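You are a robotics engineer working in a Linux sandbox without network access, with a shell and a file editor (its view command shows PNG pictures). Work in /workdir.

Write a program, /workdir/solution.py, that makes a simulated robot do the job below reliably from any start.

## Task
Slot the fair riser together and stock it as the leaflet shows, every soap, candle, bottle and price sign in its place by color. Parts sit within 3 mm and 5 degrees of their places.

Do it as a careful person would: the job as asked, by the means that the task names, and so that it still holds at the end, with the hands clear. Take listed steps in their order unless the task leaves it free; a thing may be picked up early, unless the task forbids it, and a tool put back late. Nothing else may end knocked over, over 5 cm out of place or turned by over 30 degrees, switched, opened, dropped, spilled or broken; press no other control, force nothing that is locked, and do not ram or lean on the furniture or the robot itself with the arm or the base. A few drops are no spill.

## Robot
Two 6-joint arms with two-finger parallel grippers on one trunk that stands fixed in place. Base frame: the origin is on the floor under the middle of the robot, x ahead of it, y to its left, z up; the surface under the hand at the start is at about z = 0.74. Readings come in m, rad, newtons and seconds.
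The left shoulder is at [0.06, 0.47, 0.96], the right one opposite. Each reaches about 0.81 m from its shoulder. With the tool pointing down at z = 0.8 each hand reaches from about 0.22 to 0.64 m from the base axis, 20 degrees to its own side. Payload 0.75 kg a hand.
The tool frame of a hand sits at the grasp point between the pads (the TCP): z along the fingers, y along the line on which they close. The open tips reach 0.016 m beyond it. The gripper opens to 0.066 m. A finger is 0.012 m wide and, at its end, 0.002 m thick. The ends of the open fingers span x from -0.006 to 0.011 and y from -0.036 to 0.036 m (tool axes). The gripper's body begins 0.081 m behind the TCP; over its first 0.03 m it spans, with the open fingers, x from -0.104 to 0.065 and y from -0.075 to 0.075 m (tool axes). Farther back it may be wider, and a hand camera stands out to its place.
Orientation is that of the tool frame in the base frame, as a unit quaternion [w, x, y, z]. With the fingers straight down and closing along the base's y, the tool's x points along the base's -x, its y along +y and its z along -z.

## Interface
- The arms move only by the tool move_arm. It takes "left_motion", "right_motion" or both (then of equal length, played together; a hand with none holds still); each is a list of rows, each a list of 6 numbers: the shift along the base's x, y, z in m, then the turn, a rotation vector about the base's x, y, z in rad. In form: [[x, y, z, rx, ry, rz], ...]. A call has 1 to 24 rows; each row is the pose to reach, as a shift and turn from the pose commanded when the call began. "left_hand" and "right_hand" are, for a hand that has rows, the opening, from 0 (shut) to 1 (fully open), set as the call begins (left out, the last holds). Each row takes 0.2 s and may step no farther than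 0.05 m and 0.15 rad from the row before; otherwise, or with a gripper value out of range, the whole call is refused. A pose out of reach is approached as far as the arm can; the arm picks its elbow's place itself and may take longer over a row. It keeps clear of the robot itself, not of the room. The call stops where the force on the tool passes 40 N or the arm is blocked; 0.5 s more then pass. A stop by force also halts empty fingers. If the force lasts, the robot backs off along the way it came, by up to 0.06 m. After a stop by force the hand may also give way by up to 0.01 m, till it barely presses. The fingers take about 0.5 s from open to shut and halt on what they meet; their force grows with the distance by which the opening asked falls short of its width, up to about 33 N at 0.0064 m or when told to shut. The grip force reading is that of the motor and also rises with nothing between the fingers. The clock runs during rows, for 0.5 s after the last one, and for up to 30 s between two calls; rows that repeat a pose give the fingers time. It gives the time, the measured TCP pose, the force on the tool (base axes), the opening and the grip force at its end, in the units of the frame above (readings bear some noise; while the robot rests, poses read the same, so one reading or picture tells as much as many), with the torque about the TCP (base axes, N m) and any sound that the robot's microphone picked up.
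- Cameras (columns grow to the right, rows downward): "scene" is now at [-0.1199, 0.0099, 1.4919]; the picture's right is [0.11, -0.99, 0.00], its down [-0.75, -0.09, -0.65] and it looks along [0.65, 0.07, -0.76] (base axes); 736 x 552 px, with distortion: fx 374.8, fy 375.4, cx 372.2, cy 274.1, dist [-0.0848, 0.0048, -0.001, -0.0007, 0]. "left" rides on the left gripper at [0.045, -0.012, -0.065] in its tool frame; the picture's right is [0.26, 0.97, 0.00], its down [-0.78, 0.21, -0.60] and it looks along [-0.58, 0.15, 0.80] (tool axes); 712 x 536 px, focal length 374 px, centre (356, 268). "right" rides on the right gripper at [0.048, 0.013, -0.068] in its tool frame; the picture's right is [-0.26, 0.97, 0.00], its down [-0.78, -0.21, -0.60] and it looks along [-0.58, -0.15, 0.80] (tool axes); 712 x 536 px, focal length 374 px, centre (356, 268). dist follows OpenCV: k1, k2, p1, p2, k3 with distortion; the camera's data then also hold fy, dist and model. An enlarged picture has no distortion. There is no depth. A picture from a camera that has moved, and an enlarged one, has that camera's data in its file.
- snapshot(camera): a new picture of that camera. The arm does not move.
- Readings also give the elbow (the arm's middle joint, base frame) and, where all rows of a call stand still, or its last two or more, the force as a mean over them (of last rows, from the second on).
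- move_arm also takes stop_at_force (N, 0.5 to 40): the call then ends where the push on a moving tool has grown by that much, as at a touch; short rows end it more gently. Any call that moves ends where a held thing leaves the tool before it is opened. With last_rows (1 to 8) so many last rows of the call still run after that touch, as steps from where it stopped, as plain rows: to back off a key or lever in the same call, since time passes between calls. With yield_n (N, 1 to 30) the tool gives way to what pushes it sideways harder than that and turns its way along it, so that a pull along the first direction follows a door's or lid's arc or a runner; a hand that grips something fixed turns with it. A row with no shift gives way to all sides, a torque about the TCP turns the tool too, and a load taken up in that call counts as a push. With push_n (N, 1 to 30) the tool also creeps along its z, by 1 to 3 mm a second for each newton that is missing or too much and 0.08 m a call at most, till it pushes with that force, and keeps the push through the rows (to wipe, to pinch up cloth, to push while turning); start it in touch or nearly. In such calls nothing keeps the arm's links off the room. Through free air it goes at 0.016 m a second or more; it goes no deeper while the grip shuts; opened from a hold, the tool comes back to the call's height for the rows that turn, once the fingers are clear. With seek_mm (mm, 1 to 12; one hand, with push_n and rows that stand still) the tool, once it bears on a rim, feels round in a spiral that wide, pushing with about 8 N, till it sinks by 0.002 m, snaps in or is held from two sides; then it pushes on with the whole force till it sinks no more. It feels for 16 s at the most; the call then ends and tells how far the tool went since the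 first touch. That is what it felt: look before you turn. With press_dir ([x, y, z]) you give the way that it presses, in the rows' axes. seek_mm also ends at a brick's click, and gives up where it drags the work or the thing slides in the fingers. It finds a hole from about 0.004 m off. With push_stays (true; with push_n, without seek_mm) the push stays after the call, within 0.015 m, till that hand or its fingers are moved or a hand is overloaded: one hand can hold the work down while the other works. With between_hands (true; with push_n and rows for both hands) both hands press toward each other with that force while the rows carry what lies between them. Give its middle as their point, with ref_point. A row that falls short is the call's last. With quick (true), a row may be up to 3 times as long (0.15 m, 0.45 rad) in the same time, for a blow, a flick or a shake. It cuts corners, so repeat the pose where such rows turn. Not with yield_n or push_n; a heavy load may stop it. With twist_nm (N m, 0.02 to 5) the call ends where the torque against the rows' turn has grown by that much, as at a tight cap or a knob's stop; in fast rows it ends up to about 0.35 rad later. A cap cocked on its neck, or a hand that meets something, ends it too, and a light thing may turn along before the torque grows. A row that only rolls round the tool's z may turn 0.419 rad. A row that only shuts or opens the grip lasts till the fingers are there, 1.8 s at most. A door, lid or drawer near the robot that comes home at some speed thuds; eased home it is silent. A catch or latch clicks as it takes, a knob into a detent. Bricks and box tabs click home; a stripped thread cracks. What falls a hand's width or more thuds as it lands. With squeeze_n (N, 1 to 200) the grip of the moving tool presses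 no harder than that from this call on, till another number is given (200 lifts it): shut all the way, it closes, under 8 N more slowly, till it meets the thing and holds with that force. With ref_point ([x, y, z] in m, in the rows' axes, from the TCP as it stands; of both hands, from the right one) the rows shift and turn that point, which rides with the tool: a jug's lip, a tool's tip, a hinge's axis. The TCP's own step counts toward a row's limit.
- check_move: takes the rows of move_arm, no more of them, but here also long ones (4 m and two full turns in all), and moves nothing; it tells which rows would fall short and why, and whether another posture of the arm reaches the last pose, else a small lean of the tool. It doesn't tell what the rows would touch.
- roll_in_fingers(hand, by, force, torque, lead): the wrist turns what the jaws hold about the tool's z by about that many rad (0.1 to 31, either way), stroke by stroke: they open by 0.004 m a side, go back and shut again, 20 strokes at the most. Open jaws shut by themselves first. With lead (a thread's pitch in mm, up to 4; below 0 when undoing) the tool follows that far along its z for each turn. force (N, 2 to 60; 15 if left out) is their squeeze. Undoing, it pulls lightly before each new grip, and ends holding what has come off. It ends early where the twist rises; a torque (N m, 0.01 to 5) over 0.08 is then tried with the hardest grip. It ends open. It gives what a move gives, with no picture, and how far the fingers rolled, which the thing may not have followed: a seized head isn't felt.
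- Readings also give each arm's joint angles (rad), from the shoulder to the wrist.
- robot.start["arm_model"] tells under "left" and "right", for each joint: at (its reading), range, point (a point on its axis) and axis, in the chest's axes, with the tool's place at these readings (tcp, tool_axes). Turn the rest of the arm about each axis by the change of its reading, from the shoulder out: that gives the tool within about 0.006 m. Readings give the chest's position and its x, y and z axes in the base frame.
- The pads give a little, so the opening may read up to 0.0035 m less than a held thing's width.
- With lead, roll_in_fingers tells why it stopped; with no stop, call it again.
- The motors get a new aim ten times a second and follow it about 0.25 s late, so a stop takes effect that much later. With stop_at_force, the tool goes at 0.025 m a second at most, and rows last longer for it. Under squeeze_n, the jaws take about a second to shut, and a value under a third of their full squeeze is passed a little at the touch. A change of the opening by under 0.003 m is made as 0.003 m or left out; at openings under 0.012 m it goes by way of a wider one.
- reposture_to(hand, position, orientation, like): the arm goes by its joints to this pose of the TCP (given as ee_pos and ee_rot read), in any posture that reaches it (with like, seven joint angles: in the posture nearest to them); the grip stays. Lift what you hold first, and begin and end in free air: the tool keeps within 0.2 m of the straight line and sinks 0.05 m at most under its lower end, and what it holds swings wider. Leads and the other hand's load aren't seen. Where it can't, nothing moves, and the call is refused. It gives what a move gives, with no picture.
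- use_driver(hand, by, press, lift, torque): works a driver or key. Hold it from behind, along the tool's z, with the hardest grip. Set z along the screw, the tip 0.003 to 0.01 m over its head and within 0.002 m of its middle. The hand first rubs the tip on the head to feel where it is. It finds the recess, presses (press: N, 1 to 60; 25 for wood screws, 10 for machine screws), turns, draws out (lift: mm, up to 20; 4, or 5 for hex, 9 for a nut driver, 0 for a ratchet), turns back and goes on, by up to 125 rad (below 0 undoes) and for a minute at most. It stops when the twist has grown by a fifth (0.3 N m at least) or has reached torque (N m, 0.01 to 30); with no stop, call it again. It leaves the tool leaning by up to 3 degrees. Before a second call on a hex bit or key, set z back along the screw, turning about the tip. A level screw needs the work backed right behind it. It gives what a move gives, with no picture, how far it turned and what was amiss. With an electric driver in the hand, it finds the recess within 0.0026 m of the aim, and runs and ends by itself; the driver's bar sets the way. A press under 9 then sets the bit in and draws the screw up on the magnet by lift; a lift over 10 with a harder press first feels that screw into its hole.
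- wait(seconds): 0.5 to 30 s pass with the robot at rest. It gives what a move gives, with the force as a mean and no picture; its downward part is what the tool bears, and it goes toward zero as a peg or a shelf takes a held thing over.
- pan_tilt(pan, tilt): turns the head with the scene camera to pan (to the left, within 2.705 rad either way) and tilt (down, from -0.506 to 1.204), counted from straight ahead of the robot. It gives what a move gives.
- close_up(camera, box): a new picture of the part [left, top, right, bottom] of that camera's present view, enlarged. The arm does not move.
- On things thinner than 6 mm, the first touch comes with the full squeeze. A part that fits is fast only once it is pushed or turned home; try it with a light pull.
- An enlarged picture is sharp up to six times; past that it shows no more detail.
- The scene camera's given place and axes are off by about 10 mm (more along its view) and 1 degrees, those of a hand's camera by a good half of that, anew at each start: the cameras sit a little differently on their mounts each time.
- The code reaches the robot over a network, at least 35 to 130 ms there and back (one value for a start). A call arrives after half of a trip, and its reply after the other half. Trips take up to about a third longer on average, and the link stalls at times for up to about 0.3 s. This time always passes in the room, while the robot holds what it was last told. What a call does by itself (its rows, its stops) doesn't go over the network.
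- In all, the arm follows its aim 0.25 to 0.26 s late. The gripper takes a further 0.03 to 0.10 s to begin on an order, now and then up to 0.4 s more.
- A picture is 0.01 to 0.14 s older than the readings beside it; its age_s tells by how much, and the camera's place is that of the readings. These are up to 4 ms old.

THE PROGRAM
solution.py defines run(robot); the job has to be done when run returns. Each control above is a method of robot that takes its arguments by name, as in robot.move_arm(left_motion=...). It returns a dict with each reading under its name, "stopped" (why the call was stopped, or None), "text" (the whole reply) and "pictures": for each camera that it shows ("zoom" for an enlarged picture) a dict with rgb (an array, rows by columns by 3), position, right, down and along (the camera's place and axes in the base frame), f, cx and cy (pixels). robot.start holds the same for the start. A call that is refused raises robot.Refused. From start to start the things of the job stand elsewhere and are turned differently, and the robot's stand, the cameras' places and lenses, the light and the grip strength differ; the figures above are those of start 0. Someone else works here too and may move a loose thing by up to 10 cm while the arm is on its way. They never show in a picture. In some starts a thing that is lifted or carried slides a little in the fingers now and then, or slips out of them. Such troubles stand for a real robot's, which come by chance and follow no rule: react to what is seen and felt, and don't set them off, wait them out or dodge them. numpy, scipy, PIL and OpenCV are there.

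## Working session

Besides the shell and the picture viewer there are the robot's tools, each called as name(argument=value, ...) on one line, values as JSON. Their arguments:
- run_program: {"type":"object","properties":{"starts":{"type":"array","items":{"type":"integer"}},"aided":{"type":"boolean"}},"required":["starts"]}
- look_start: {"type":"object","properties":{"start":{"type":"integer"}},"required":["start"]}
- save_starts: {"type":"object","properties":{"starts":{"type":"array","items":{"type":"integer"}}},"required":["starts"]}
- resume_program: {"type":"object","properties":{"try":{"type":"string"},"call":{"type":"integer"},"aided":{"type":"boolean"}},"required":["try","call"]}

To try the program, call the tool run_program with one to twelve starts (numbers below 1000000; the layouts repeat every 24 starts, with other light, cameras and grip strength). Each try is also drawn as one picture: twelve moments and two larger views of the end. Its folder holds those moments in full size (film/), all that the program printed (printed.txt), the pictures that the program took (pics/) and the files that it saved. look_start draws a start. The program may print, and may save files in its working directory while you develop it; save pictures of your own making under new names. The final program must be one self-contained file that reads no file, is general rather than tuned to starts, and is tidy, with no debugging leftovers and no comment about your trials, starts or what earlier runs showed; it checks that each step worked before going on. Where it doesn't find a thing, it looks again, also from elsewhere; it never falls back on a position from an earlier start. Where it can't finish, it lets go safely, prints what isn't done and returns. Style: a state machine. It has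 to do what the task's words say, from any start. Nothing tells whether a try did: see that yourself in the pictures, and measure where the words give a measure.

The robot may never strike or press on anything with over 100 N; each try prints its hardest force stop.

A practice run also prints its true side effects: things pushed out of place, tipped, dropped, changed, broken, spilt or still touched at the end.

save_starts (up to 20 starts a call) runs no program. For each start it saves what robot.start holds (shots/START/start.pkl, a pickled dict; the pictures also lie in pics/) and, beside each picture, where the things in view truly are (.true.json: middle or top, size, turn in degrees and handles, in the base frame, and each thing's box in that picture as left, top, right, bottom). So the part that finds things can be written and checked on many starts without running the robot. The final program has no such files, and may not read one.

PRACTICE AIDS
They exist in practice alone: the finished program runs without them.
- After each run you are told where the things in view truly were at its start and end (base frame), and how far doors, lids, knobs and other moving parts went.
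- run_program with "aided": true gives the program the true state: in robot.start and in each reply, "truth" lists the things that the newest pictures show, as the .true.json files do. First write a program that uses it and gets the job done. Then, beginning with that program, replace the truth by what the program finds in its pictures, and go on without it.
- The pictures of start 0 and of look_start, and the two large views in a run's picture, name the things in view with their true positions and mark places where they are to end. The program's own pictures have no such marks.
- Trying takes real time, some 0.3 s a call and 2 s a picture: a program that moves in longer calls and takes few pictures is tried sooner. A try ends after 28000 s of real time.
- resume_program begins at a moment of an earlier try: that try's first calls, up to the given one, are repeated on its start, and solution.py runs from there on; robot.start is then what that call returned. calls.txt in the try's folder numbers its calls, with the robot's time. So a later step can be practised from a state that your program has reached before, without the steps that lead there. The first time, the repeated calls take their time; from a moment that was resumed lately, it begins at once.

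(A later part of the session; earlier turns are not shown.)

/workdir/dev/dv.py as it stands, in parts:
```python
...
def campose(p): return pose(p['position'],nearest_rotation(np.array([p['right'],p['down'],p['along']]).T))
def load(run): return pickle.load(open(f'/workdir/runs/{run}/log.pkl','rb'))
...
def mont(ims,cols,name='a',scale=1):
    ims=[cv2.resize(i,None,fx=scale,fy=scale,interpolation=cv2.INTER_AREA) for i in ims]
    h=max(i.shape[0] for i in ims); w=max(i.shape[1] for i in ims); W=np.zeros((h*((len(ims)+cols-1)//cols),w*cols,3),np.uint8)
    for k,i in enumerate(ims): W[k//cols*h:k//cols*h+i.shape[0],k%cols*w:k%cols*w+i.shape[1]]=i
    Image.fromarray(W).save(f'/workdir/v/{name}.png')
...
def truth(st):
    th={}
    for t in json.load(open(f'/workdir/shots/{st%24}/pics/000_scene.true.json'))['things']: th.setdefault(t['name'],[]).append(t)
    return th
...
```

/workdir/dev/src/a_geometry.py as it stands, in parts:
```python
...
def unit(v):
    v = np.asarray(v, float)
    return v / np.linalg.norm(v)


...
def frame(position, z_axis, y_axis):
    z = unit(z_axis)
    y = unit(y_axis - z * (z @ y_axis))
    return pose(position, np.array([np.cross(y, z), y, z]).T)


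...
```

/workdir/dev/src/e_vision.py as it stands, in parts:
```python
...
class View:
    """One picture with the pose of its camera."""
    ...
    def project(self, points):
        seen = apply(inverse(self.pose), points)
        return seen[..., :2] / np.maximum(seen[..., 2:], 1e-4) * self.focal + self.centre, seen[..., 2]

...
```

run_program(starts=[1,2,5,6,7,9,12,14,17,19,22,23])

```text
start 1: the program ran to its end; ended at 6 s after 10 calls; force stops 0; side effects: none; picture: runs/012_start1/film.png
truly, at the start (base frame, m): riser base middle [0.55, 0.146, 0.756], turned -90.0 degrees; stepped side middle [0.518, -0.114, 0.861], turned 0.0 degrees; stepped side middle [0.518, -0.151, 0.861], turned 0.0 degrees; front rail middle [0.515, -0.044, 0.762], turned 0.0 degrees; header sign middle [0.515, -0.078, 0.777], turned 0.0 degrees; soap shelf middle [0.515, 0.444, 0.755], turned 0.0 degrees; pink guest soap middle [0.375, 0.061, 0.77], turned -90.0 degrees; green guest soap middle [0.375, 0.231, 0.77], turned -90.0 degrees; purple guest soap middle [0.351, 0.15, 0.77], turned -134.0 degrees; pink price sign middle [0.399, -0.209, 0.771], turned -90.0 degrees; candle shelf middle [0.548, 0.61, 0.753], turned -16.0 degrees; yellow travel candle middle [0.57, -0.33, 0.757], turned 0.0 degrees; red travel candle middle [0.651, -0.347, 0.757], turned 79.0 degrees; teal travel candle middle [0.451, -0.348, 0.757], turned 4.0 degrees; yellow price sign middle [0.363, -0.209, 0.771], turned -90.0 degrees; bottle shelf middle [0.515, 0.356, 0.755], turned 0.0 degrees
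truly, at the end (base frame, m): riser base middle [0.55, 0.146, 0.756], turned -90.0 degrees; stepped side middle [0.518, -0.114, 0.861], turned 0.0 degrees; stepped side middle [0.518, -0.151, 0.861], turned 0.0 degrees; front rail middle [0.515, -0.044, 0.762], turned 0.0 degrees; header sign middle [0.515, -0.078, 0.777], turned 0.0 degrees; soap shelf middle [0.515, 0.444, 0.755], turned 0.0 degrees; pink guest soap middle [0.375, 0.061, 0.77], turned -90.0 degrees; green guest soap middle [0.375, 0.231, 0.77], turned -90.0 degrees; purple guest soap middle [0.351, 0.15, 0.77], turned -134.0 degrees; pink price sign middle [0.399, -0.209, 0.771], turned -90.0 degrees; candle shelf middle [0.548, 0.61, 0.753], turned -16.0 degrees; yellow travel candle middle [0.57, -0.33, 0.757], turned 0.0 degrees; red travel candle middle [0.651, -0.347, 0.757], turned 79.0 degrees; teal travel candle middle [0.451, -0.348, 0.757], turned 4.0 degrees; yellow price sign middle [0.363, -0.209, 0.771], turned -90.0 degrees; bottle shelf middle [0.515, 0.356, 0.755], turned 0.0 degrees

start 2: the program ran to its end; ended at 6 s after 10 calls; force stops 0; side effects: none; picture: runs/012_start2/film.png
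truly, at the start (base frame, m): riser base middle [0.513, 0.189, 0.756], turned -90.0 degrees; stepped side middle [0.48, -0.071, 0.861], turned 0.0 degrees; stepped side middle [0.48, -0.108, 0.861], turned 0.0 degrees; front rail middle [0.478, -0.001, 0.762], turned 0.0 degrees; header sign middle [0.478, -0.035, 0.777], turned 0.0 degrees; soap shelf middle [0.48, 0.487, 0.755], turned 0.0 degrees; pink guest soap middle [0.342, 0.09, 0.77], turned -3.0 degrees; green guest soap middle [0.339, 0.274, 0.77], turned -90.0 degrees; purple guest soap middle [0.339, 0.189, 0.77], turned -90.0 degrees; pink price sign middle [0.361, -0.166, 0.771], turned -90.0 degrees; candle shelf middle [0.47, 0.664, 0.751], turned -174.0 degrees; yellow travel candle middle [0.499, -0.224, 0.766], turned -90.0 degrees; red travel candle middle [0.569, -0.271, 0.762], turned -13.0 degrees; teal travel candle middle [0.413, -0.259, 0.764], turned -113.0 degrees; yellow price sign middle [0.325, -0.166, 0.771], turned -90.0 degrees; bottle shelf middle [0.479, 0.399, 0.755], turned 0.0 degrees
truly, at the end (base frame, m): riser base middle [0.513, 0.189, 0.756], turned -90.0 degrees; stepped side middle [0.48, -0.071, 0.861], turned 0.0 degrees; stepped side middle [0.48, -0.108, 0.861], turned 0.0 degrees; front rail middle [0.478, -0.001, 0.762], turned 0.0 degrees; header sign middle [0.478, -0.035, 0.777], turned 0.0 degrees; soap shelf middle [0.48, 0.487, 0.755], turned 0.0 degrees; pink guest soap middle [0.342, 0.09, 0.77], turned -3.0 degrees; green guest soap middle [0.339, 0.274, 0.77], turned -90.0 degrees; purple guest soap middle [0.339, 0.189, 0.77], turned -90.0 degrees; pink price sign middle [0.361, -0.166, 0.771], turned -90.0 degrees; candle shelf middle [0.47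, 0.664, 0.751], turned -174.0 degrees; yellow travel candle middle [0.499, -0.224, 0.766], turned -90.0 degrees; red travel candle middle [0.569, -0.271, 0.762], turned -13.0 degrees; teal travel candle middle [0.413, -0.259, 0.764], turned -113.0 degrees; yellow price sign middle [0.325, -0.166, 0.771], turned -90.0 degrees; bottle shelf middle [0.479, 0.399, 0.755], turned 0.0 degrees

start 5: the program ran to its end; ended at 6 s after 10 calls; force stops 0; side effects: none; picture: runs/012_start5/film.png
truly, at the start (base frame, m): riser base middle [0.45, 0.146, 0.756], turned -90.0 degrees; stepped side middle [0.418, -0.114, 0.861], turned 0.0 degrees; stepped side middle [0.418, -0.151, 0.861], turned 0.0 degrees; front rail middle [0.415, -0.044, 0.762], turned 0.0 degrees; header sign middle [0.415, -0.078, 0.777], turned 0.0 degrees; soap shelf middle [0.395, 0.437, 0.755], turned 0.0 degrees; pink guest soap middle [0.275, 0.061, 0.77], turned -90.0 degrees; green guest soap middle [0.266, 0.222, 0.77], turned 16.0 degrees; purple guest soap middle [0.278, 0.129, 0.77], turned -124.0 degrees; pink price sign middle [0.299, -0.209, 0.771], turned -90.0 degrees; candle shelf middle [0.437, 0.61, 0.753], turned 29.0 degrees; yellow travel candle middle [0.431, -0.307, 0.763], turned 99.0 degrees; red travel candle middle [0.516, -0.291, 0.766], turned 55.0 degrees; teal travel candle middle [0.334, -0.344, 0.757], turned 134.0 degrees; yellow price sign middle [0.263, -0.209, 0.771], turned -90.0 degrees; bottle shelf middle [0.415, 0.356, 0.755], turned 0.0 degrees
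truly, at the end (base frame, m): riser base middle [0.45, 0.146, 0.756], turned -90.0 degrees; stepped side middle [0.418, -0.114, 0.861], turned 0.0 degrees; stepped side middle [0.418, -0.151, 0.861], turned 0.0 degrees; front rail middle [0.415, -0.044, 0.762], turned 0.0 degrees; header sign middle [0.415, -0.078, 0.777], turned 0.0 degrees; soap shelf middle [0.395, 0.437, 0.755], turned 0.0 degrees; pink guest soap middle [0.275, 0.061, 0.77], turned -90.0 degrees; green guest soap middle [0.266, 0.222, 0.77], turned 16.0 degrees; purple guest soap middle [0.278, 0.129, 0.77], turned -124.0 degrees; pink price sign middle [0.299, -0.209, 0.771], turned -90.0 degrees; candle shelf middle [0.437, 0.61, 0.753], turned 29.0 degrees; yellow travel candle middle [0.431, -0.307, 0.763], turned 99.0 degrees; red travel candle middle [0.516, -0.291, 0.766], turned 55.0 degrees; teal travel candle middle [0.334, -0.344, 0.757], turned 134.0 degrees; yellow price sign middle [0.263, -0.209, 0.771], turned -90.0 degrees; bottle shelf middle [0.415, 0.356, 0.755], turned 0.0 degrees

start 6: the program ran to its end; ended at 6 s after 10 calls; force stops 0; side effects: none; picture: runs/012_start6/film.png
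truly, at the start (base frame, m): riser base middle [0.444, 0.054, 0.756], turned -91.0 degrees; stepped side middle [0.408, -0.206, 0.861], turned -1.0 degrees; stepped side middle [0.407, -0.243, 0.861], turned -1.0 degrees; front rail middle [0.406, -0.136, 0.762], turned -1.0 degrees; header sign middle [0.405, -0.17, 0.777], turned -1.0 degrees; soap shelf middle [0.415, 0.352, 0.755], turned -1.0 degrees; pink guest soap middle [0.261, -0.002, 0.77], turned -128.0 degrees; green guest soap middle [0.228, 0.128, 0.761], turned 83.0 degrees; purple guest soap middle [0.244, 0.061, 0.77], turned -50.0 degrees; pink price sign middle [0.287, -0.298, 0.771], turned -91.0 degrees; candle shelf middle [0.409, 0.52, 0.753], turned -161.0 degrees; yellow travel candle middle [0.486, -0.375, 0.766], turned -135.0 degrees; red travel candle middle [0.581, -0.434, 0.757], turned 44.0 degrees; teal travel candle middle [0.342, -0.448, 0.757], turned 70.0 degrees; yellow price sign middle [0.251, -0.298, 0.771], turned -91.0 degrees; bottle shelf middle [0.413, 0.264, 0.755], turned -1.0 degrees
truly, at the end (base frame, m): riser base middle [0.444, 0.054, 0.756], turned -91.0 degrees; stepped side middle [0.408, -0.206, 0.861], turned -1.0 degrees; stepped side middle [0.407, -0.243, 0.861], turned -1.0 degrees; front rail middle [0.406, -0.136, 0.762], turned -1.0 degrees; header sign middle [0.405, -0.17, 0.777], turned -1.0 degrees; soap shelf middle [0.415, 0.352, 0.755], turned -1.0 degrees; pink guest soap middle [0.261, -0.002, 0.77], turned -128.0 degrees; green guest soap middle [0.228, 0.128, 0.761], turned 83.0 degrees; purple guest soap middle [0.244, 0.061, 0.77], turned -50.0 degrees; pink price sign middle [0.287, -0.298, 0.771], turned -91.0 degrees; candle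 shelf middle [0.409, 0.52, 0.753], turned -161.0 degrees; yellow travel candle middle [0.486, -0.375, 0.766], turned -135.0 degrees; red travel candle middle [0.581, -0.434, 0.757], turned 44.0 degrees; teal travel candle middle [0.342, -0.448, 0.757], turned 70.0 degrees; yellow price sign middle [0.251, -0.298, 0.771], turned -91.0 degrees; bottle shelf middle [0.413, 0.264, 0.755], turned -1.0 degrees

start 7: the program ran to its end; ended at 6 s after 10 calls; force stops 0; side effects: none; picture: runs/012_start7/film.png
truly, at the start (base frame, m): riser base middle [0.515, 0.184, 0.756], turned 90.0 degrees; stepped side middle [0.468, -0.064, 0.861], turned 0.0 degrees; stepped side middle [0.468, -0.101, 0.861], turned 0.0 degrees; front rail middle [0.465, 0.006, 0.762], turned 0.0 degrees; header sign middle [0.465, -0.028, 0.777], turned 0.0 degrees; soap shelf middle [0.465, 0.494, 0.755], turned 0.0 degrees; pink guest soap middle [0.325, 0.111, 0.77], turned -90.0 degrees; green guest soap middle [0.298, 0.272, 0.77], turned 121.0 degrees; purple guest soap middle [0.325, 0.196, 0.77], turned -90.0 degrees; pink price sign middle [0.349, -0.159, 0.771], turned -90.0 degrees; candle shelf middle [0.518, 0.667, 0.753], turned -44.0 degrees; yellow travel candle middle [0.571, -0.302, 0.757], turned 102.0 degrees; red travel candle middle [0.61, -0.23, 0.766], turned -177.0 degrees; teal travel candle middle [0.416, -0.3, 0.757], turned 128.0 degrees; yellow price sign middle [0.313, -0.159, 0.771], turned -90.0 degrees; bottle shelf middle [0.465, 0.406, 0.755], turned 0.0 degrees
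truly, at the end (base frame, m): riser base middle [0.515, 0.184, 0.756], turned 90.0 degrees; stepped side middle [0.468, -0.064, 0.861], turned 0.0 degrees; stepped side middle [0.468, -0.101, 0.861], turned 0.0 degrees; front rail middle [0.465, 0.006, 0.762], turned 0.0 degrees; header sign middle [0.465, -0.028, 0.777], turned 0.0 degrees; soap shelf middle [0.465, 0.494, 0.755], turned 0.0 degrees; pink guest soap middle [0.325, 0.111, 0.77], turned -90.0 degrees; green guest soap middle [0.298, 0.272, 0.77], turned 121.0 degrees; purple guest soap middle [0.325, 0.196, 0.77], turned -90.0 degrees; pink price sign middle [0.349, -0.159, 0.771], turned -90.0 degrees; candle shelf middle [0.518, 0.667, 0.753], turned -44.0 degrees; yellow travel candle middle [0.571, -0.302, 0.757], turned 102.0 degrees; red travel candle middle [0.61, -0.23, 0.766], turned -177.0 degrees; teal travel candle middle [0.416, -0.3, 0.757], turned 128.0 degrees; yellow price sign middle [0.313, -0.159, 0.771], turned -90.0 degrees; bottle shelf middle [0.465, 0.406, 0.755], turned 0.0 degrees

start 9: the program ran to its end; ended at 6 s after 10 calls; force stops 0; side effects: none; picture: runs/012_start9/film.png
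truly, at the start (base frame, m): riser base middle [0.5, 0.246, 0.756], turned -90.0 degrees; stepped side middle [0.468, -0.014, 0.861], turned 0.0 degrees; stepped side middle [0.468, -0.051, 0.861], turned 0.0 degrees; front rail middle [0.465, 0.056, 0.762], turned 0.0 degrees; header sign middle [0.465, 0.022, 0.777], turned 0.0 degrees; soap shelf middle [0.465, 0.544, 0.755], turned 0.0 degrees; pink guest soap middle [0.304, 0.144, 0.77], turned 47.0 degrees; green guest soap middle [0.325, 0.331, 0.77], turned -90.0 degrees; purple guest soap middle [0.298, 0.246, 0.77], turned -88.0 degrees; pink price sign middle [0.349, -0.109, 0.771], turned -90.0 degrees; candle shelf middle [0.487, 0.641, 0.755], turned -177.0 degrees; yellow travel candle middle [0.478, -0.238, 0.757], turned 88.0 degrees; red travel candle middle [0.566, -0.225, 0.757], turned -138.0 degrees; teal travel candle middle [0.373, -0.192, 0.766], turned -30.0 degrees; yellow price sign middle [0.313, -0.109, 0.771], turned -90.0 degrees; bottle shelf middle [0.465, 0.456, 0.755], turned 0.0 degrees
truly, at the end (base frame, m): riser base middle [0.5, 0.246, 0.756], turned -90.0 degrees; stepped side middle [0.468, -0.014, 0.861], turned 0.0 degrees; stepped side middle [0.468, -0.051, 0.861], turned 0.0 degrees; front rail middle [0.465, 0.056, 0.762], turned 0.0 degrees; header sign middle [0.465, 0.022, 0.777], turned 0.0 degrees; soap shelf middle [0.465, 0.544, 0.755], turned 0.0 degrees; pink guest soap middle [0.304, 0.144, 0.77], turned 47.0 degrees; green guest soap middle [0.325, 0.331, 0.77], turned -90.0 degrees; purple guest soap middle [0.298, 0.246, 0.77], turned -88.0 degrees; pink price sign middle [0.349, -0.109, 0.771], turned -90.0 degrees; candle shelf middle [0.487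, 0.641, 0.755], turned -177.0 degrees; yellow travel candle middle [0.478, -0.238, 0.757], turned 88.0 degrees; red travel candle middle [0.566, -0.225, 0.757], turned -138.0 degrees; teal travel candle middle [0.373, -0.192, 0.766], turned -30.0 degrees; yellow price sign middle [0.313, -0.109, 0.771], turned -90.0 degrees; bottle shelf middle [0.465, 0.456, 0.755], turned 0.0 degrees

start 12: the program ran to its end; ended at 6 s after 10 calls; force stops 0; side effects: none; picture: runs/012_start12/film.png
truly, at the start (base frame, m): riser base middle [0.511, 0.196, 0.756], turned -90.0 degrees; stepped side middle [0.477, -0.063, 0.861], turned 0.0 degrees; stepped side middle [0.477, -0.1, 0.861], turned 0.0 degrees; front rail middle [0.475, 0.007, 0.762], turned 0.0 degrees; header sign middle [0.475, -0.027, 0.777], turned 0.0 degrees; soap shelf middle [0.478, 0.495, 0.755], turned 0.0 degrees; pink guest soap middle [0.319, 0.134, 0.77], turned 177.0 degrees; green guest soap middle [0.308, 0.291, 0.77], turned 141.0 degrees; purple guest soap middle [0.336, 0.197, 0.77], turned -90.0 degrees; pink price sign middle [0.358, -0.158, 0.771], turned -90.0 degrees; candle shelf middle [0.496, 0.653, 0.754], turned -29.0 degrees; yellow travel candle middle [0.482, -0.229, 0.766], turned 178.0 degrees; red travel candle middle [0.546, -0.303, 0.757], turned 157.0 degrees; teal travel candle middle [0.386, -0.234, 0.766], turned 139.0 degrees; yellow price sign middle [0.322, -0.158, 0.771], turned -90.0 degrees; bottle shelf middle [0.477, 0.407, 0.755], turned 0.0 degrees
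truly, at the end (base frame, m): riser base middle [0.511, 0.196, 0.756], turned -90.0 degrees; stepped side middle [0.477, -0.063, 0.861], turned 0.0 degrees; stepped side middle [0.477, -0.1, 0.861], turned 0.0 degrees; front rail middle [0.475, 0.007, 0.762], turned 0.0 degrees; header sign middle [0.475, -0.027, 0.777], turned 0.0 degrees; soap shelf middle [0.478, 0.495, 0.755], turned 0.0 degrees; pink guest soap middle [0.319, 0.134, 0.77], turned 177.0 degrees; green guest soap middle [0.308, 0.291, 0.77], turned 141.0 degrees; purple guest soap middle [0.336, 0.197, 0.77], turned -90.0 degrees; pink price sign middle [0.358, -0.158, 0.771], turned -90.0 degrees; candle shelf middle [0.496, 0.653, 0.754], turned -29.0 degrees; yellow travel candle middle [0.482, -0.229, 0.766], turned 178.0 degrees; red travel candle middle [0.546, -0.303, 0.757], turned 157.0 degrees; teal travel candle middle [0.386, -0.234, 0.766], turned 139.0 degrees; yellow price sign middle [0.322, -0.158, 0.771], turned -90.0 degrees; bottle shelf middle [0.477, 0.407, 0.755], turned 0.0 degrees

start 14: the program ran to its end; ended at 6 s after 10 calls; force stops 0; side effects: none; picture: runs/012_start14/film.png
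truly, at the start (base frame, m): riser base middle [0.443, 0.163, 0.756], turned -89.0 degrees; stepped side middle [0.417, -0.098, 0.861], turned 1.0 degrees; stepped side middle [0.417, -0.135, 0.861], turned 1.0 degrees; front rail middle [0.412, -0.028, 0.762], turned 1.0 degrees; header sign middle [0.413, -0.062, 0.777], turned 1.0 degrees; soap shelf middle [0.403, 0.46, 0.755], turned 1.0 degrees; pink guest soap middle [0.276, 0.045, 0.77], turned -78.0 degrees; green guest soap middle [0.268, 0.283, 0.77], turned 83.0 degrees; purple guest soap middle [0.268, 0.178, 0.77], turned -86.0 degrees; pink price sign middle [0.299, -0.195, 0.771], turned -89.0 degrees; candle shelf middle [0.402, 0.548, 0.755], turned 1.0 degrees; yellow travel candle middle [0.452, -0.288, 0.763], turned 166.0 degrees; red travel candle middle [0.584, -0.246, 0.766], turned 90.0 degrees; teal travel candle middle [0.356, -0.317, 0.757], turned -10.0 degrees; yellow price sign middle [0.263, -0.196, 0.771], turned -89.0 degrees; bottle shelf middle [0.405, 0.372, 0.755], turned 1.0 degrees
truly, at the end (base frame, m): riser base middle [0.443, 0.163, 0.756], turned -89.0 degrees; stepped side middle [0.417, -0.098, 0.861], turned 1.0 degrees; stepped side middle [0.417, -0.135, 0.861], turned 1.0 degrees; front rail middle [0.412, -0.028, 0.762], turned 1.0 degrees; header sign middle [0.413, -0.062, 0.777], turned 1.0 degrees; soap shelf middle [0.403, 0.46, 0.755], turned 1.0 degrees; pink guest soap middle [0.276, 0.045, 0.77], turned -78.0 degrees; green guest soap middle [0.268, 0.283, 0.77], turned 83.0 degrees; purple guest soap middle [0.268, 0.178, 0.77], turned -86.0 degrees; pink price sign middle [0.299, -0.195, 0.771], turned -89.0 degrees; candle shelf middle [0.402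, 0.548, 0.755], turned 1.0 degrees; yellow travel candle middle [0.452, -0.288, 0.763], turned 166.0 degrees; red travel candle middle [0.584, -0.246, 0.766], turned 90.0 degrees; teal travel candle middle [0.356, -0.317, 0.757], turned -10.0 degrees; yellow price sign middle [0.263, -0.196, 0.771], turned -89.0 degrees; bottle shelf middle [0.405, 0.372, 0.755], turned 1.0 degrees

start 17: the program ran to its end; ended at 6 s after 10 calls; force stops 0; side effects: none; picture: runs/012_start17/film.png
truly, at the start (base frame, m): riser base middle [0.45, 0.046, 0.756], turned -90.0 degrees; stepped side middle [0.418, -0.214, 0.861], turned 0.0 degrees; stepped side middle [0.418, -0.251, 0.861], turned 0.0 degrees; front rail middle [0.415, -0.144, 0.762], turned 0.0 degrees; header sign middle [0.415, -0.178, 0.777], turned 0.0 degrees; soap shelf middle [0.415, 0.344, 0.755], turned 0.0 degrees; pink guest soap middle [0.246, -0.016, 0.77], turned -55.0 degrees; green guest soap middle [0.224, 0.124, 0.765], turned -179.0 degrees; purple guest soap middle [0.275, 0.046, 0.77], turned -90.0 degrees; pink price sign middle [0.299, -0.309, 0.771], turned -90.0 degrees; candle shelf middle [0.405, 0.517, 0.746], turned -180.0 degrees; yellow travel candle middle [0.437, -0.367, 0.766], turned -90.0 degrees; red travel candle middle [0.545, -0.383, 0.766], turned -50.0 degrees; teal travel candle middle [0.358, -0.414, 0.761], turned 76.0 degrees; yellow price sign middle [0.263, -0.309, 0.771], turned -90.0 degrees; bottle shelf middle [0.415, 0.256, 0.755], turned 0.0 degrees
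truly, at the end (base frame, m): riser base middle [0.45, 0.046, 0.756], turned -90.0 degrees; stepped side middle [0.418, -0.214, 0.861], turned 0.0 degrees; stepped side middle [0.418, -0.251, 0.861], turned 0.0 degrees; front rail middle [0.415, -0.144, 0.762], turned 0.0 degrees; header sign middle [0.415, -0.178, 0.777], turned 0.0 degrees; soap shelf middle [0.415, 0.344, 0.755], turned 0.0 degrees; pink guest soap middle [0.246, -0.016, 0.77], turned -55.0 degrees; green guest soap middle [0.224, 0.124, 0.765], turned -179.0 degrees; purple guest soap middle [0.275, 0.046, 0.77], turned -90.0 degrees; pink price sign middle [0.299, -0.309, 0.771], turned -90.0 degrees; candle shelf middle [0.405, 0.517, 0.746], turned -180.0 degrees; yellow travel candle middle [0.437, -0.367, 0.766], turned -90.0 degrees; red travel candle middle [0.545, -0.383, 0.766], turned -50.0 degrees; teal travel candle middle [0.358, -0.414, 0.761], turned 76.0 degrees; yellow price sign middle [0.263, -0.309, 0.771], turned -90.0 degrees; bottle shelf middle [0.415, 0.256, 0.755], turned 0.0 degrees

start 19: the program ran to its end; ended at 6 s after 10 calls; force stops 0; side effects: none; picture: runs/012_start19/film.png
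truly, at the start (base frame, m): riser base middle [0.45, 0.146, 0.756], turned -90.0 degrees; stepped side middle [0.418, -0.114, 0.861], turned 0.0 degrees; stepped side middle [0.418, -0.151, 0.861], turned 0.0 degrees; front rail middle [0.415, -0.044, 0.762], turned 0.0 degrees; header sign middle [0.415, -0.078, 0.777], turned 0.0 degrees; soap shelf middle [0.415, 0.444, 0.755], turned 0.0 degrees; pink guest soap middle [0.278, 0.086, 0.77], turned 36.0 degrees; green guest soap middle [0.275, 0.231, 0.77], turned -90.0 degrees; purple guest soap middle [0.26, 0.165, 0.77], turned 100.0 degrees; pink price sign middle [0.299, -0.209, 0.771], turned -90.0 degrees; candle shelf middle [0.373, 0.57, 0.755], turned -15.0 degrees; yellow travel candle middle [0.424, -0.347, 0.757], turned 21.0 degrees; red travel candle middle [0.596, -0.343, 0.757], turned 175.0 degrees; teal travel candle middle [0.332, -0.28, 0.766], turned -96.0 degrees; yellow price sign middle [0.263, -0.209, 0.771], turned -90.0 degrees; bottle shelf middle [0.415, 0.356, 0.755], turned 0.0 degrees
truly, at the end (base frame, m): riser base middle [0.45, 0.146, 0.756], turned -90.0 degrees; stepped side middle [0.418, -0.114, 0.861], turned 0.0 degrees; stepped side middle [0.418, -0.151, 0.861], turned 0.0 degrees; front rail middle [0.415, -0.044, 0.762], turned 0.0 degrees; header sign middle [0.415, -0.078, 0.777], turned 0.0 degrees; soap shelf middle [0.415, 0.444, 0.755], turned 0.0 degrees; pink guest soap middle [0.278, 0.086, 0.77], turned 36.0 degrees; green guest soap middle [0.275, 0.231, 0.77], turned -90.0 degrees; purple guest soap middle [0.26, 0.165, 0.77], turned 100.0 degrees; pink price sign middle [0.299, -0.209, 0.771], turned -90.0 degrees; candle shelf middle [0.373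, 0.57, 0.755], turned -15.0 degrees; yellow travel candle middle [0.424, -0.347, 0.757], turned 21.0 degrees; red travel candle middle [0.596, -0.343, 0.757], turned 175.0 degrees; teal travel candle middle [0.332, -0.28, 0.766], turned -96.0 degrees; yellow price sign middle [0.263, -0.209, 0.771], turned -90.0 degrees; bottle shelf middle [0.415, 0.356, 0.755], turned 0.0 degrees

start 22: the program ran to its end; ended at 7 s after 10 calls; force stops 0; side effects: none; picture: runs/012_start22/film.png
truly, at the start (base frame, m): riser base middle [0.582, 0.135, 0.756], turned -174.0 degrees; stepped side middle [0.418, -0.114, 0.861], turned 0.0 degrees; stepped side middle [0.418, -0.151, 0.861], turned 0.0 degrees; front rail middle [0.415, -0.044, 0.762], turned 0.0 degrees; header sign middle [0.415, -0.078, 0.777], turned 0.0 degrees; soap shelf middle [0.415, 0.444, 0.755], turned 0.0 degrees; pink guest soap middle [0.31, 0.075, 0.77], turned 108.0 degrees; green guest soap middle [0.271, 0.285, 0.77], turned -86.0 degrees; purple guest soap middle [0.28, 0.168, 0.77], turned 173.0 degrees; pink price sign middle [0.299, -0.209, 0.771], turned -90.0 degrees; candle shelf middle [0.383, 0.592, 0.754], turned -2.0 degrees; yellow travel candle middle [0.421, -0.312, 0.762], turned -174.0 degrees; red travel candle middle [0.558, -0.336, 0.757], turned -162.0 degrees; teal travel candle middle [0.335, -0.273, 0.766], turned 88.0 degrees; yellow price sign middle [0.263, -0.209, 0.771], turned -90.0 degrees; bottle shelf middle [0.415, 0.356, 0.755], turned 0.0 degrees
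truly, at the end (base frame, m): riser base middle [0.582, 0.135, 0.756], turned -174.0 degrees; stepped side middle [0.418, -0.114, 0.861], turned 0.0 degrees; stepped side middle [0.418, -0.151, 0.861], turned 0.0 degrees; front rail middle [0.415, -0.044, 0.762], turned 0.0 degrees; header sign middle [0.415, -0.078, 0.777], turned 0.0 degrees; soap shelf middle [0.415, 0.444, 0.755], turned 0.0 degrees; pink guest soap middle [0.31, 0.075, 0.77], turned 108.0 degrees; green guest soap middle [0.271, 0.285, 0.77], turned -86.0 degrees; purple guest soap middle [0.28, 0.168, 0.77], turned 173.0 degrees; pink price sign middle [0.299, -0.209, 0.771], turned -90.0 degrees; candle shelf middle [0.383, 0.592, 0.754], turned -2.0 degrees; yellow travel candle middle [0.421, -0.312, 0.762], turned -174.0 degrees; red travel candle middle [0.558, -0.336, 0.757], turned -162.0 degrees; teal travel candle middle [0.335, -0.273, 0.766], turned 88.0 degrees; yellow price sign middle [0.263, -0.209, 0.771], turned -90.0 degrees; bottle shelf middle [0.415, 0.356, 0.755], turned 0.0 degrees

start 23: the program ran to its end; ended at 6 s after 10 calls; force stops 0; side effects: none; picture: runs/012_start23/film.png
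truly, at the start (base frame, m): riser base middle [0.45, 0.146, 0.756], turned -90.0 degrees; stepped side middle [0.418, -0.114, 0.861], turned 0.0 degrees; stepped side middle [0.418, -0.151, 0.861], turned 0.0 degrees; front rail middle [0.415, -0.044, 0.762], turned 0.0 degrees; header sign middle [0.415, -0.078, 0.777], turned 0.0 degrees; soap shelf middle [0.415, 0.444, 0.755], turned 0.0 degrees; pink guest soap middle [0.257, 0.094, 0.77], turned -173.0 degrees; green guest soap middle [0.249, 0.251, 0.77], turned 103.0 degrees; purple guest soap middle [0.269, 0.171, 0.77], turned 130.0 degrees; pink price sign middle [0.299, -0.209, 0.771], turned -90.0 degrees; candle shelf middle [0.369, 0.602, 0.754], turned 24.0 degrees; yellow travel candle middle [0.437, -0.267, 0.766], turned -90.0 degrees; red travel candle middle [0.543, -0.251, 0.766], turned 64.0 degrees; teal travel candle middle [0.353, -0.309, 0.762], turned 61.0 degrees; yellow price sign middle [0.263, -0.209, 0.771], turned -90.0 degrees; bottle shelf middle [0.415, 0.356, 0.755], turned 0.0 degrees
truly, at the end (base frame, m): riser base middle [0.45, 0.146, 0.756], turned -90.0 degrees; stepped side middle [0.418, -0.114, 0.861], turned 0.0 degrees; stepped side middle [0.418, -0.151, 0.861], turned 0.0 degrees; front rail middle [0.415, -0.044, 0.762], turned 0.0 degrees; header sign middle [0.415, -0.078, 0.777], turned 0.0 degrees; soap shelf middle [0.415, 0.444, 0.755], turned 0.0 degrees; pink guest soap middle [0.257, 0.094, 0.77], turned -173.0 degrees; green guest soap middle [0.249, 0.251, 0.77], turned 103.0 degrees; purple guest soap middle [0.269, 0.171, 0.77], turned 130.0 degrees; pink price sign middle [0.299, -0.209, 0.771], turned -90.0 degrees; candle shelf middle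 [0.369, 0.602, 0.754], turned 24.0 degrees; yellow travel candle middle [0.437, -0.267, 0.766], turned -90.0 degrees; red travel candle middle [0.543, -0.251, 0.766], turned 64.0 degrees; teal travel candle middle [0.353, -0.309, 0.762], turned 61.0 degrees; yellow price sign middle [0.263, -0.209, 0.771], turned -90.0 degrees; bottle shelf middle [0.415, 0.356, 0.755], turned 0.0 degrees
```

```bash
cd /workdir/dev; cat >> dv.py <<'E'
def stitch(pics,f=1150,size=(2000,1000),aim=(0.45,0.13,0.78)):
    eye=np.array(pics[0]['position']); z=unit(np.array(aim)-eye); T=frame(eye,z,np.cross(z,-LEFT))
    K=np.array([[f,0,size[0]/2-.5],[0,f,size[1]/2-.5],[0,0,1]]); out=np.zeros((size[1],size[0],3),np.uint8)
    for p in pics:
        Kp=np.array([[p['f'],0,p['cx']-.5],[0,p['f'],p['cy']-.5],[0,0,1]]); H=Kp@campose(p)[:3,:3].T@T[:3,:3]@np.linalg.inv(K)
        cv2.warpPerspective(p['rgb'],H,size,out,cv2.INTER_LINEAR|cv2.WARP_INVERSE_MAP,cv2.BORDER_TRANSPARENT)
    return View(dict(rgb=out,f=f,cx=size[0]/2,cy=size[1]/2),T)
SURV=[1,2,5,6,7,9,12,14,17,19,22,23]
def pano(st):
    _,p=load(f'012_start{st}'); return stitch([p['t%d'%i] for i in range(4)]),p
E
python - <<'E'
from dv import *
ims=[]
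for st in (9,6,22):
    v,p=pano(st); ims.append(v.rgb[100:850]); print([(round(p['t%d'%i]['f']),p['t%d'%i]['cx'],p['t%d'%i]['cy'],p['t%d'%i]['along']) for i in range(4)],p['wide']['f'])
mont(ims,1,scale=.8)
E
```

```text
[(1189, 1059.7, 297.5, array([ 0.6295,  0.0945, -0.7712])), (1169, 625.3, 244.0, array([ 0.6295,  0.0945, -0.7712])), (1106, 201.4, 197.9, array([ 0.6295,  0.0945, -0.7712])), (983, -214.2, 158.8, array([ 0.6295,  0.0945, -0.7712]))] 386.5
[(1189, 1059.4, 298.1, array([ 0.6291,  0.0945, -0.7715])), (1169, 625.3, 244.5, array([ 0.6291,  0.0945, -0.7715])), (1105, 201.3, 198.7, array([ 0.6291,  0.0945, -0.7715])), (983, -214.3, 159.5, array([ 0.6291,  0.0945, -0.7715]))] 391.7
[(1190, 1057.5, 294.7, array([ 0.6314,  0.0961, -0.7695])), (1168, 623.5, 240.5, array([ 0.6314,  0.0961, -0.7695])), (1104, 200.3, 194.3, array([ 0.6314,  0.0961, -0.7695])), (980, -214.3, 154.9, array([ 0.6314,  0.0961, -0.7695]))] 352.2
```

View /workdir/v/a.png

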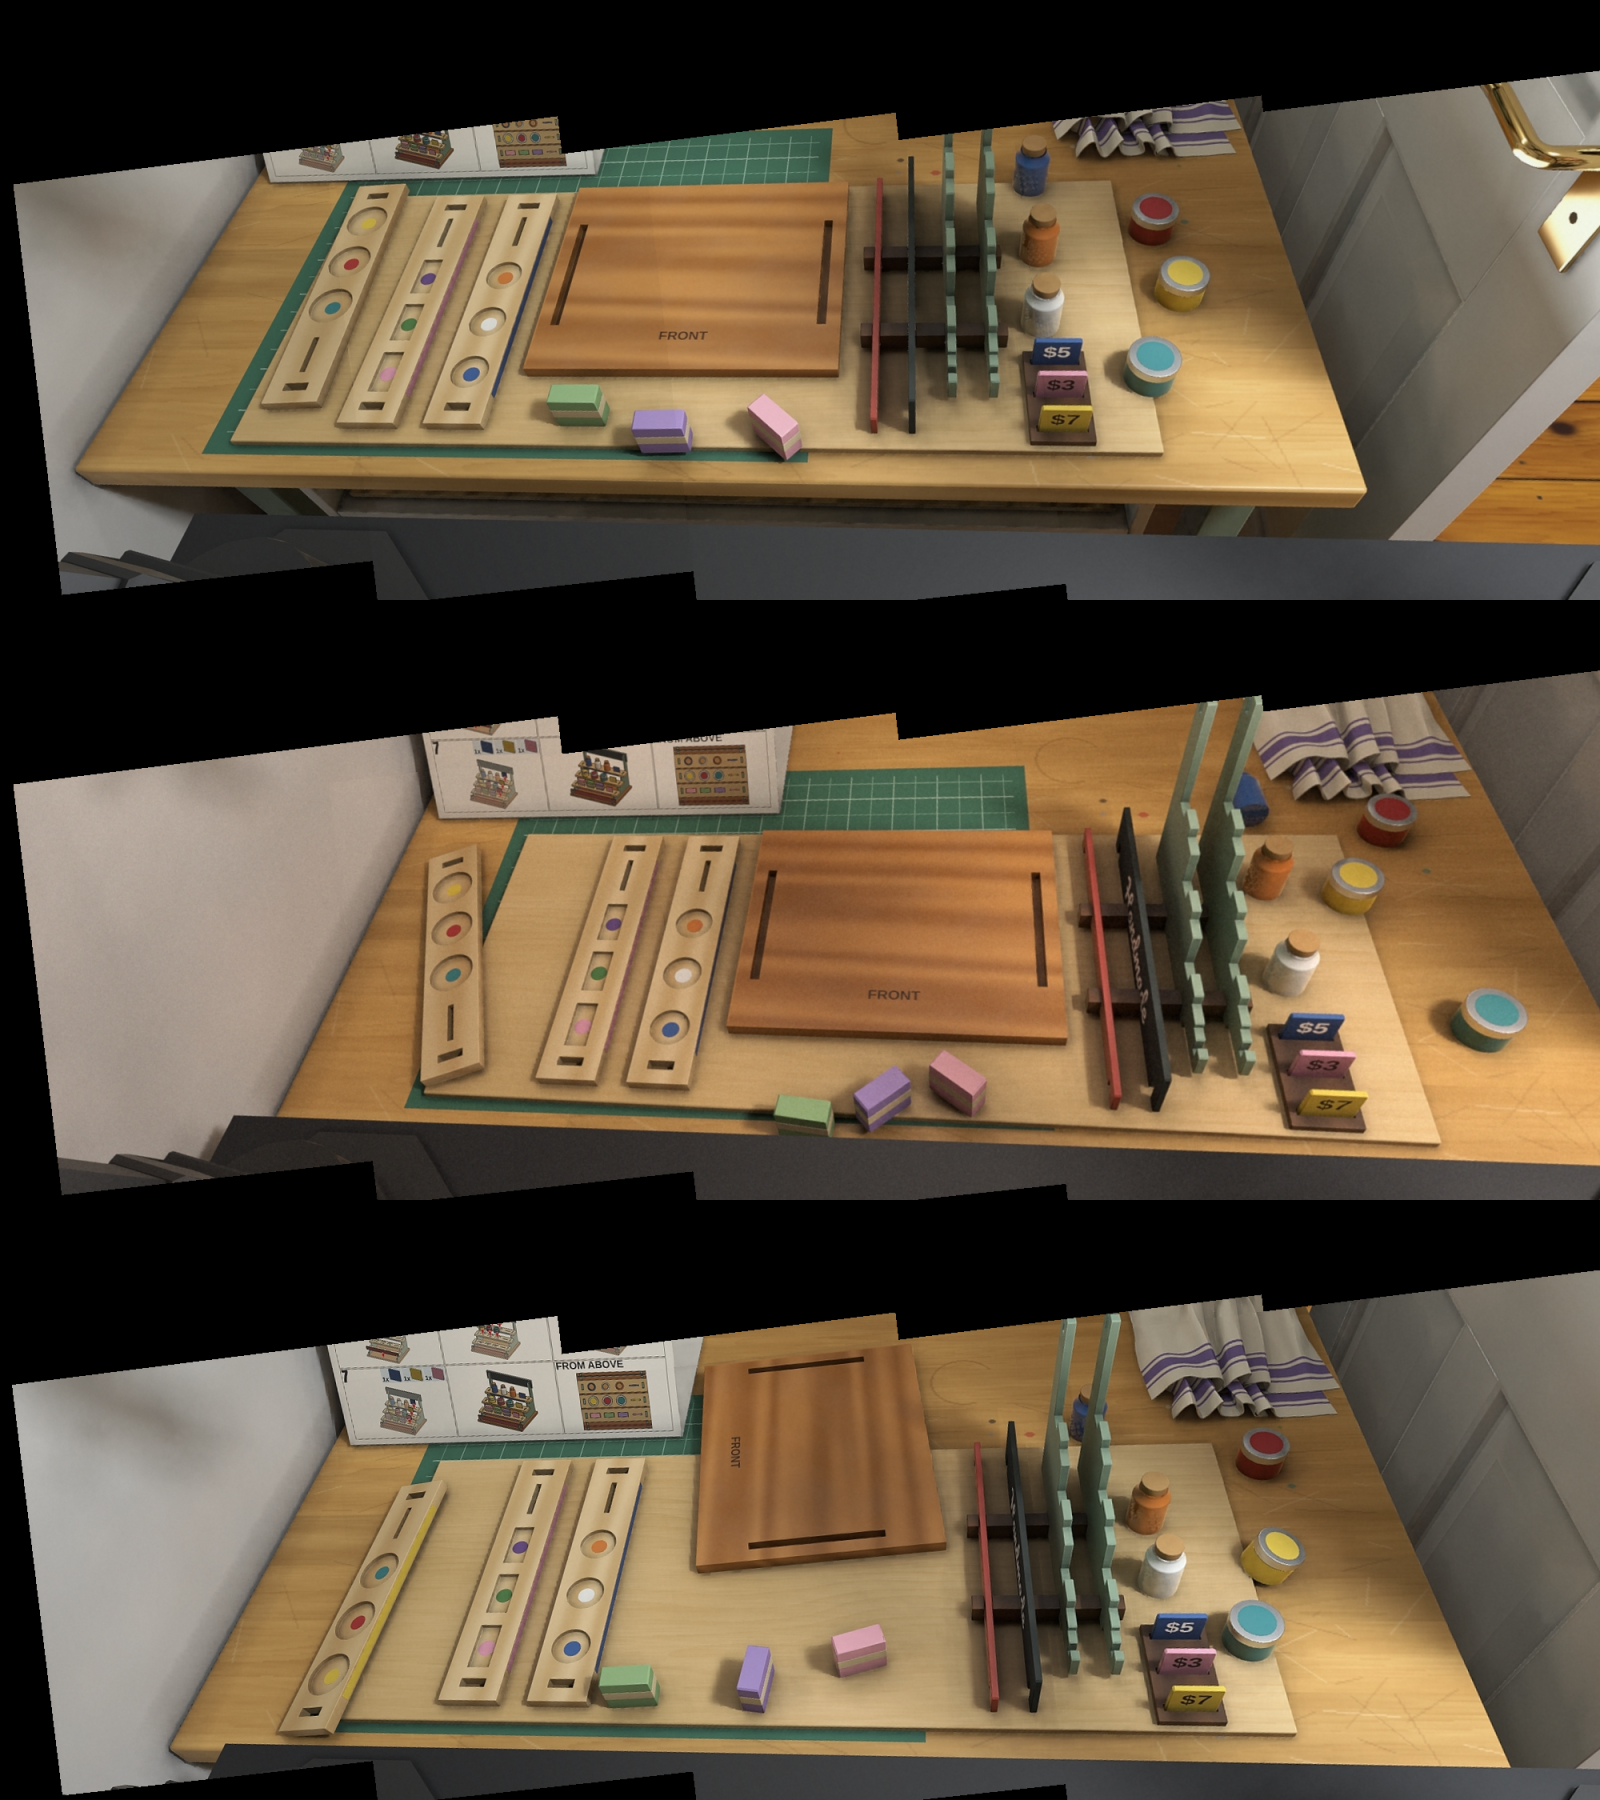

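```bash
cd /workdir/dev; python - <<'E'
from dv import *
ims=[]
for st in SURV:
    v,p=pano(st); t=truth(st)['front rail'][0]['centre']; u=v.project(np.array([t[0]+0.05,t[1]-0.17,0.78]))[0].astype(int)
    im=v.rgb[max(u[1]-250,0):u[1]+210,u[0]-240:u[0]+260].copy(); cv2.putText(im,str(st),(5,25),0,.8,(255,255,255),2); ims.append(im)
mont(ims,4,scale=.9)
E
```

```text
(no output)
```

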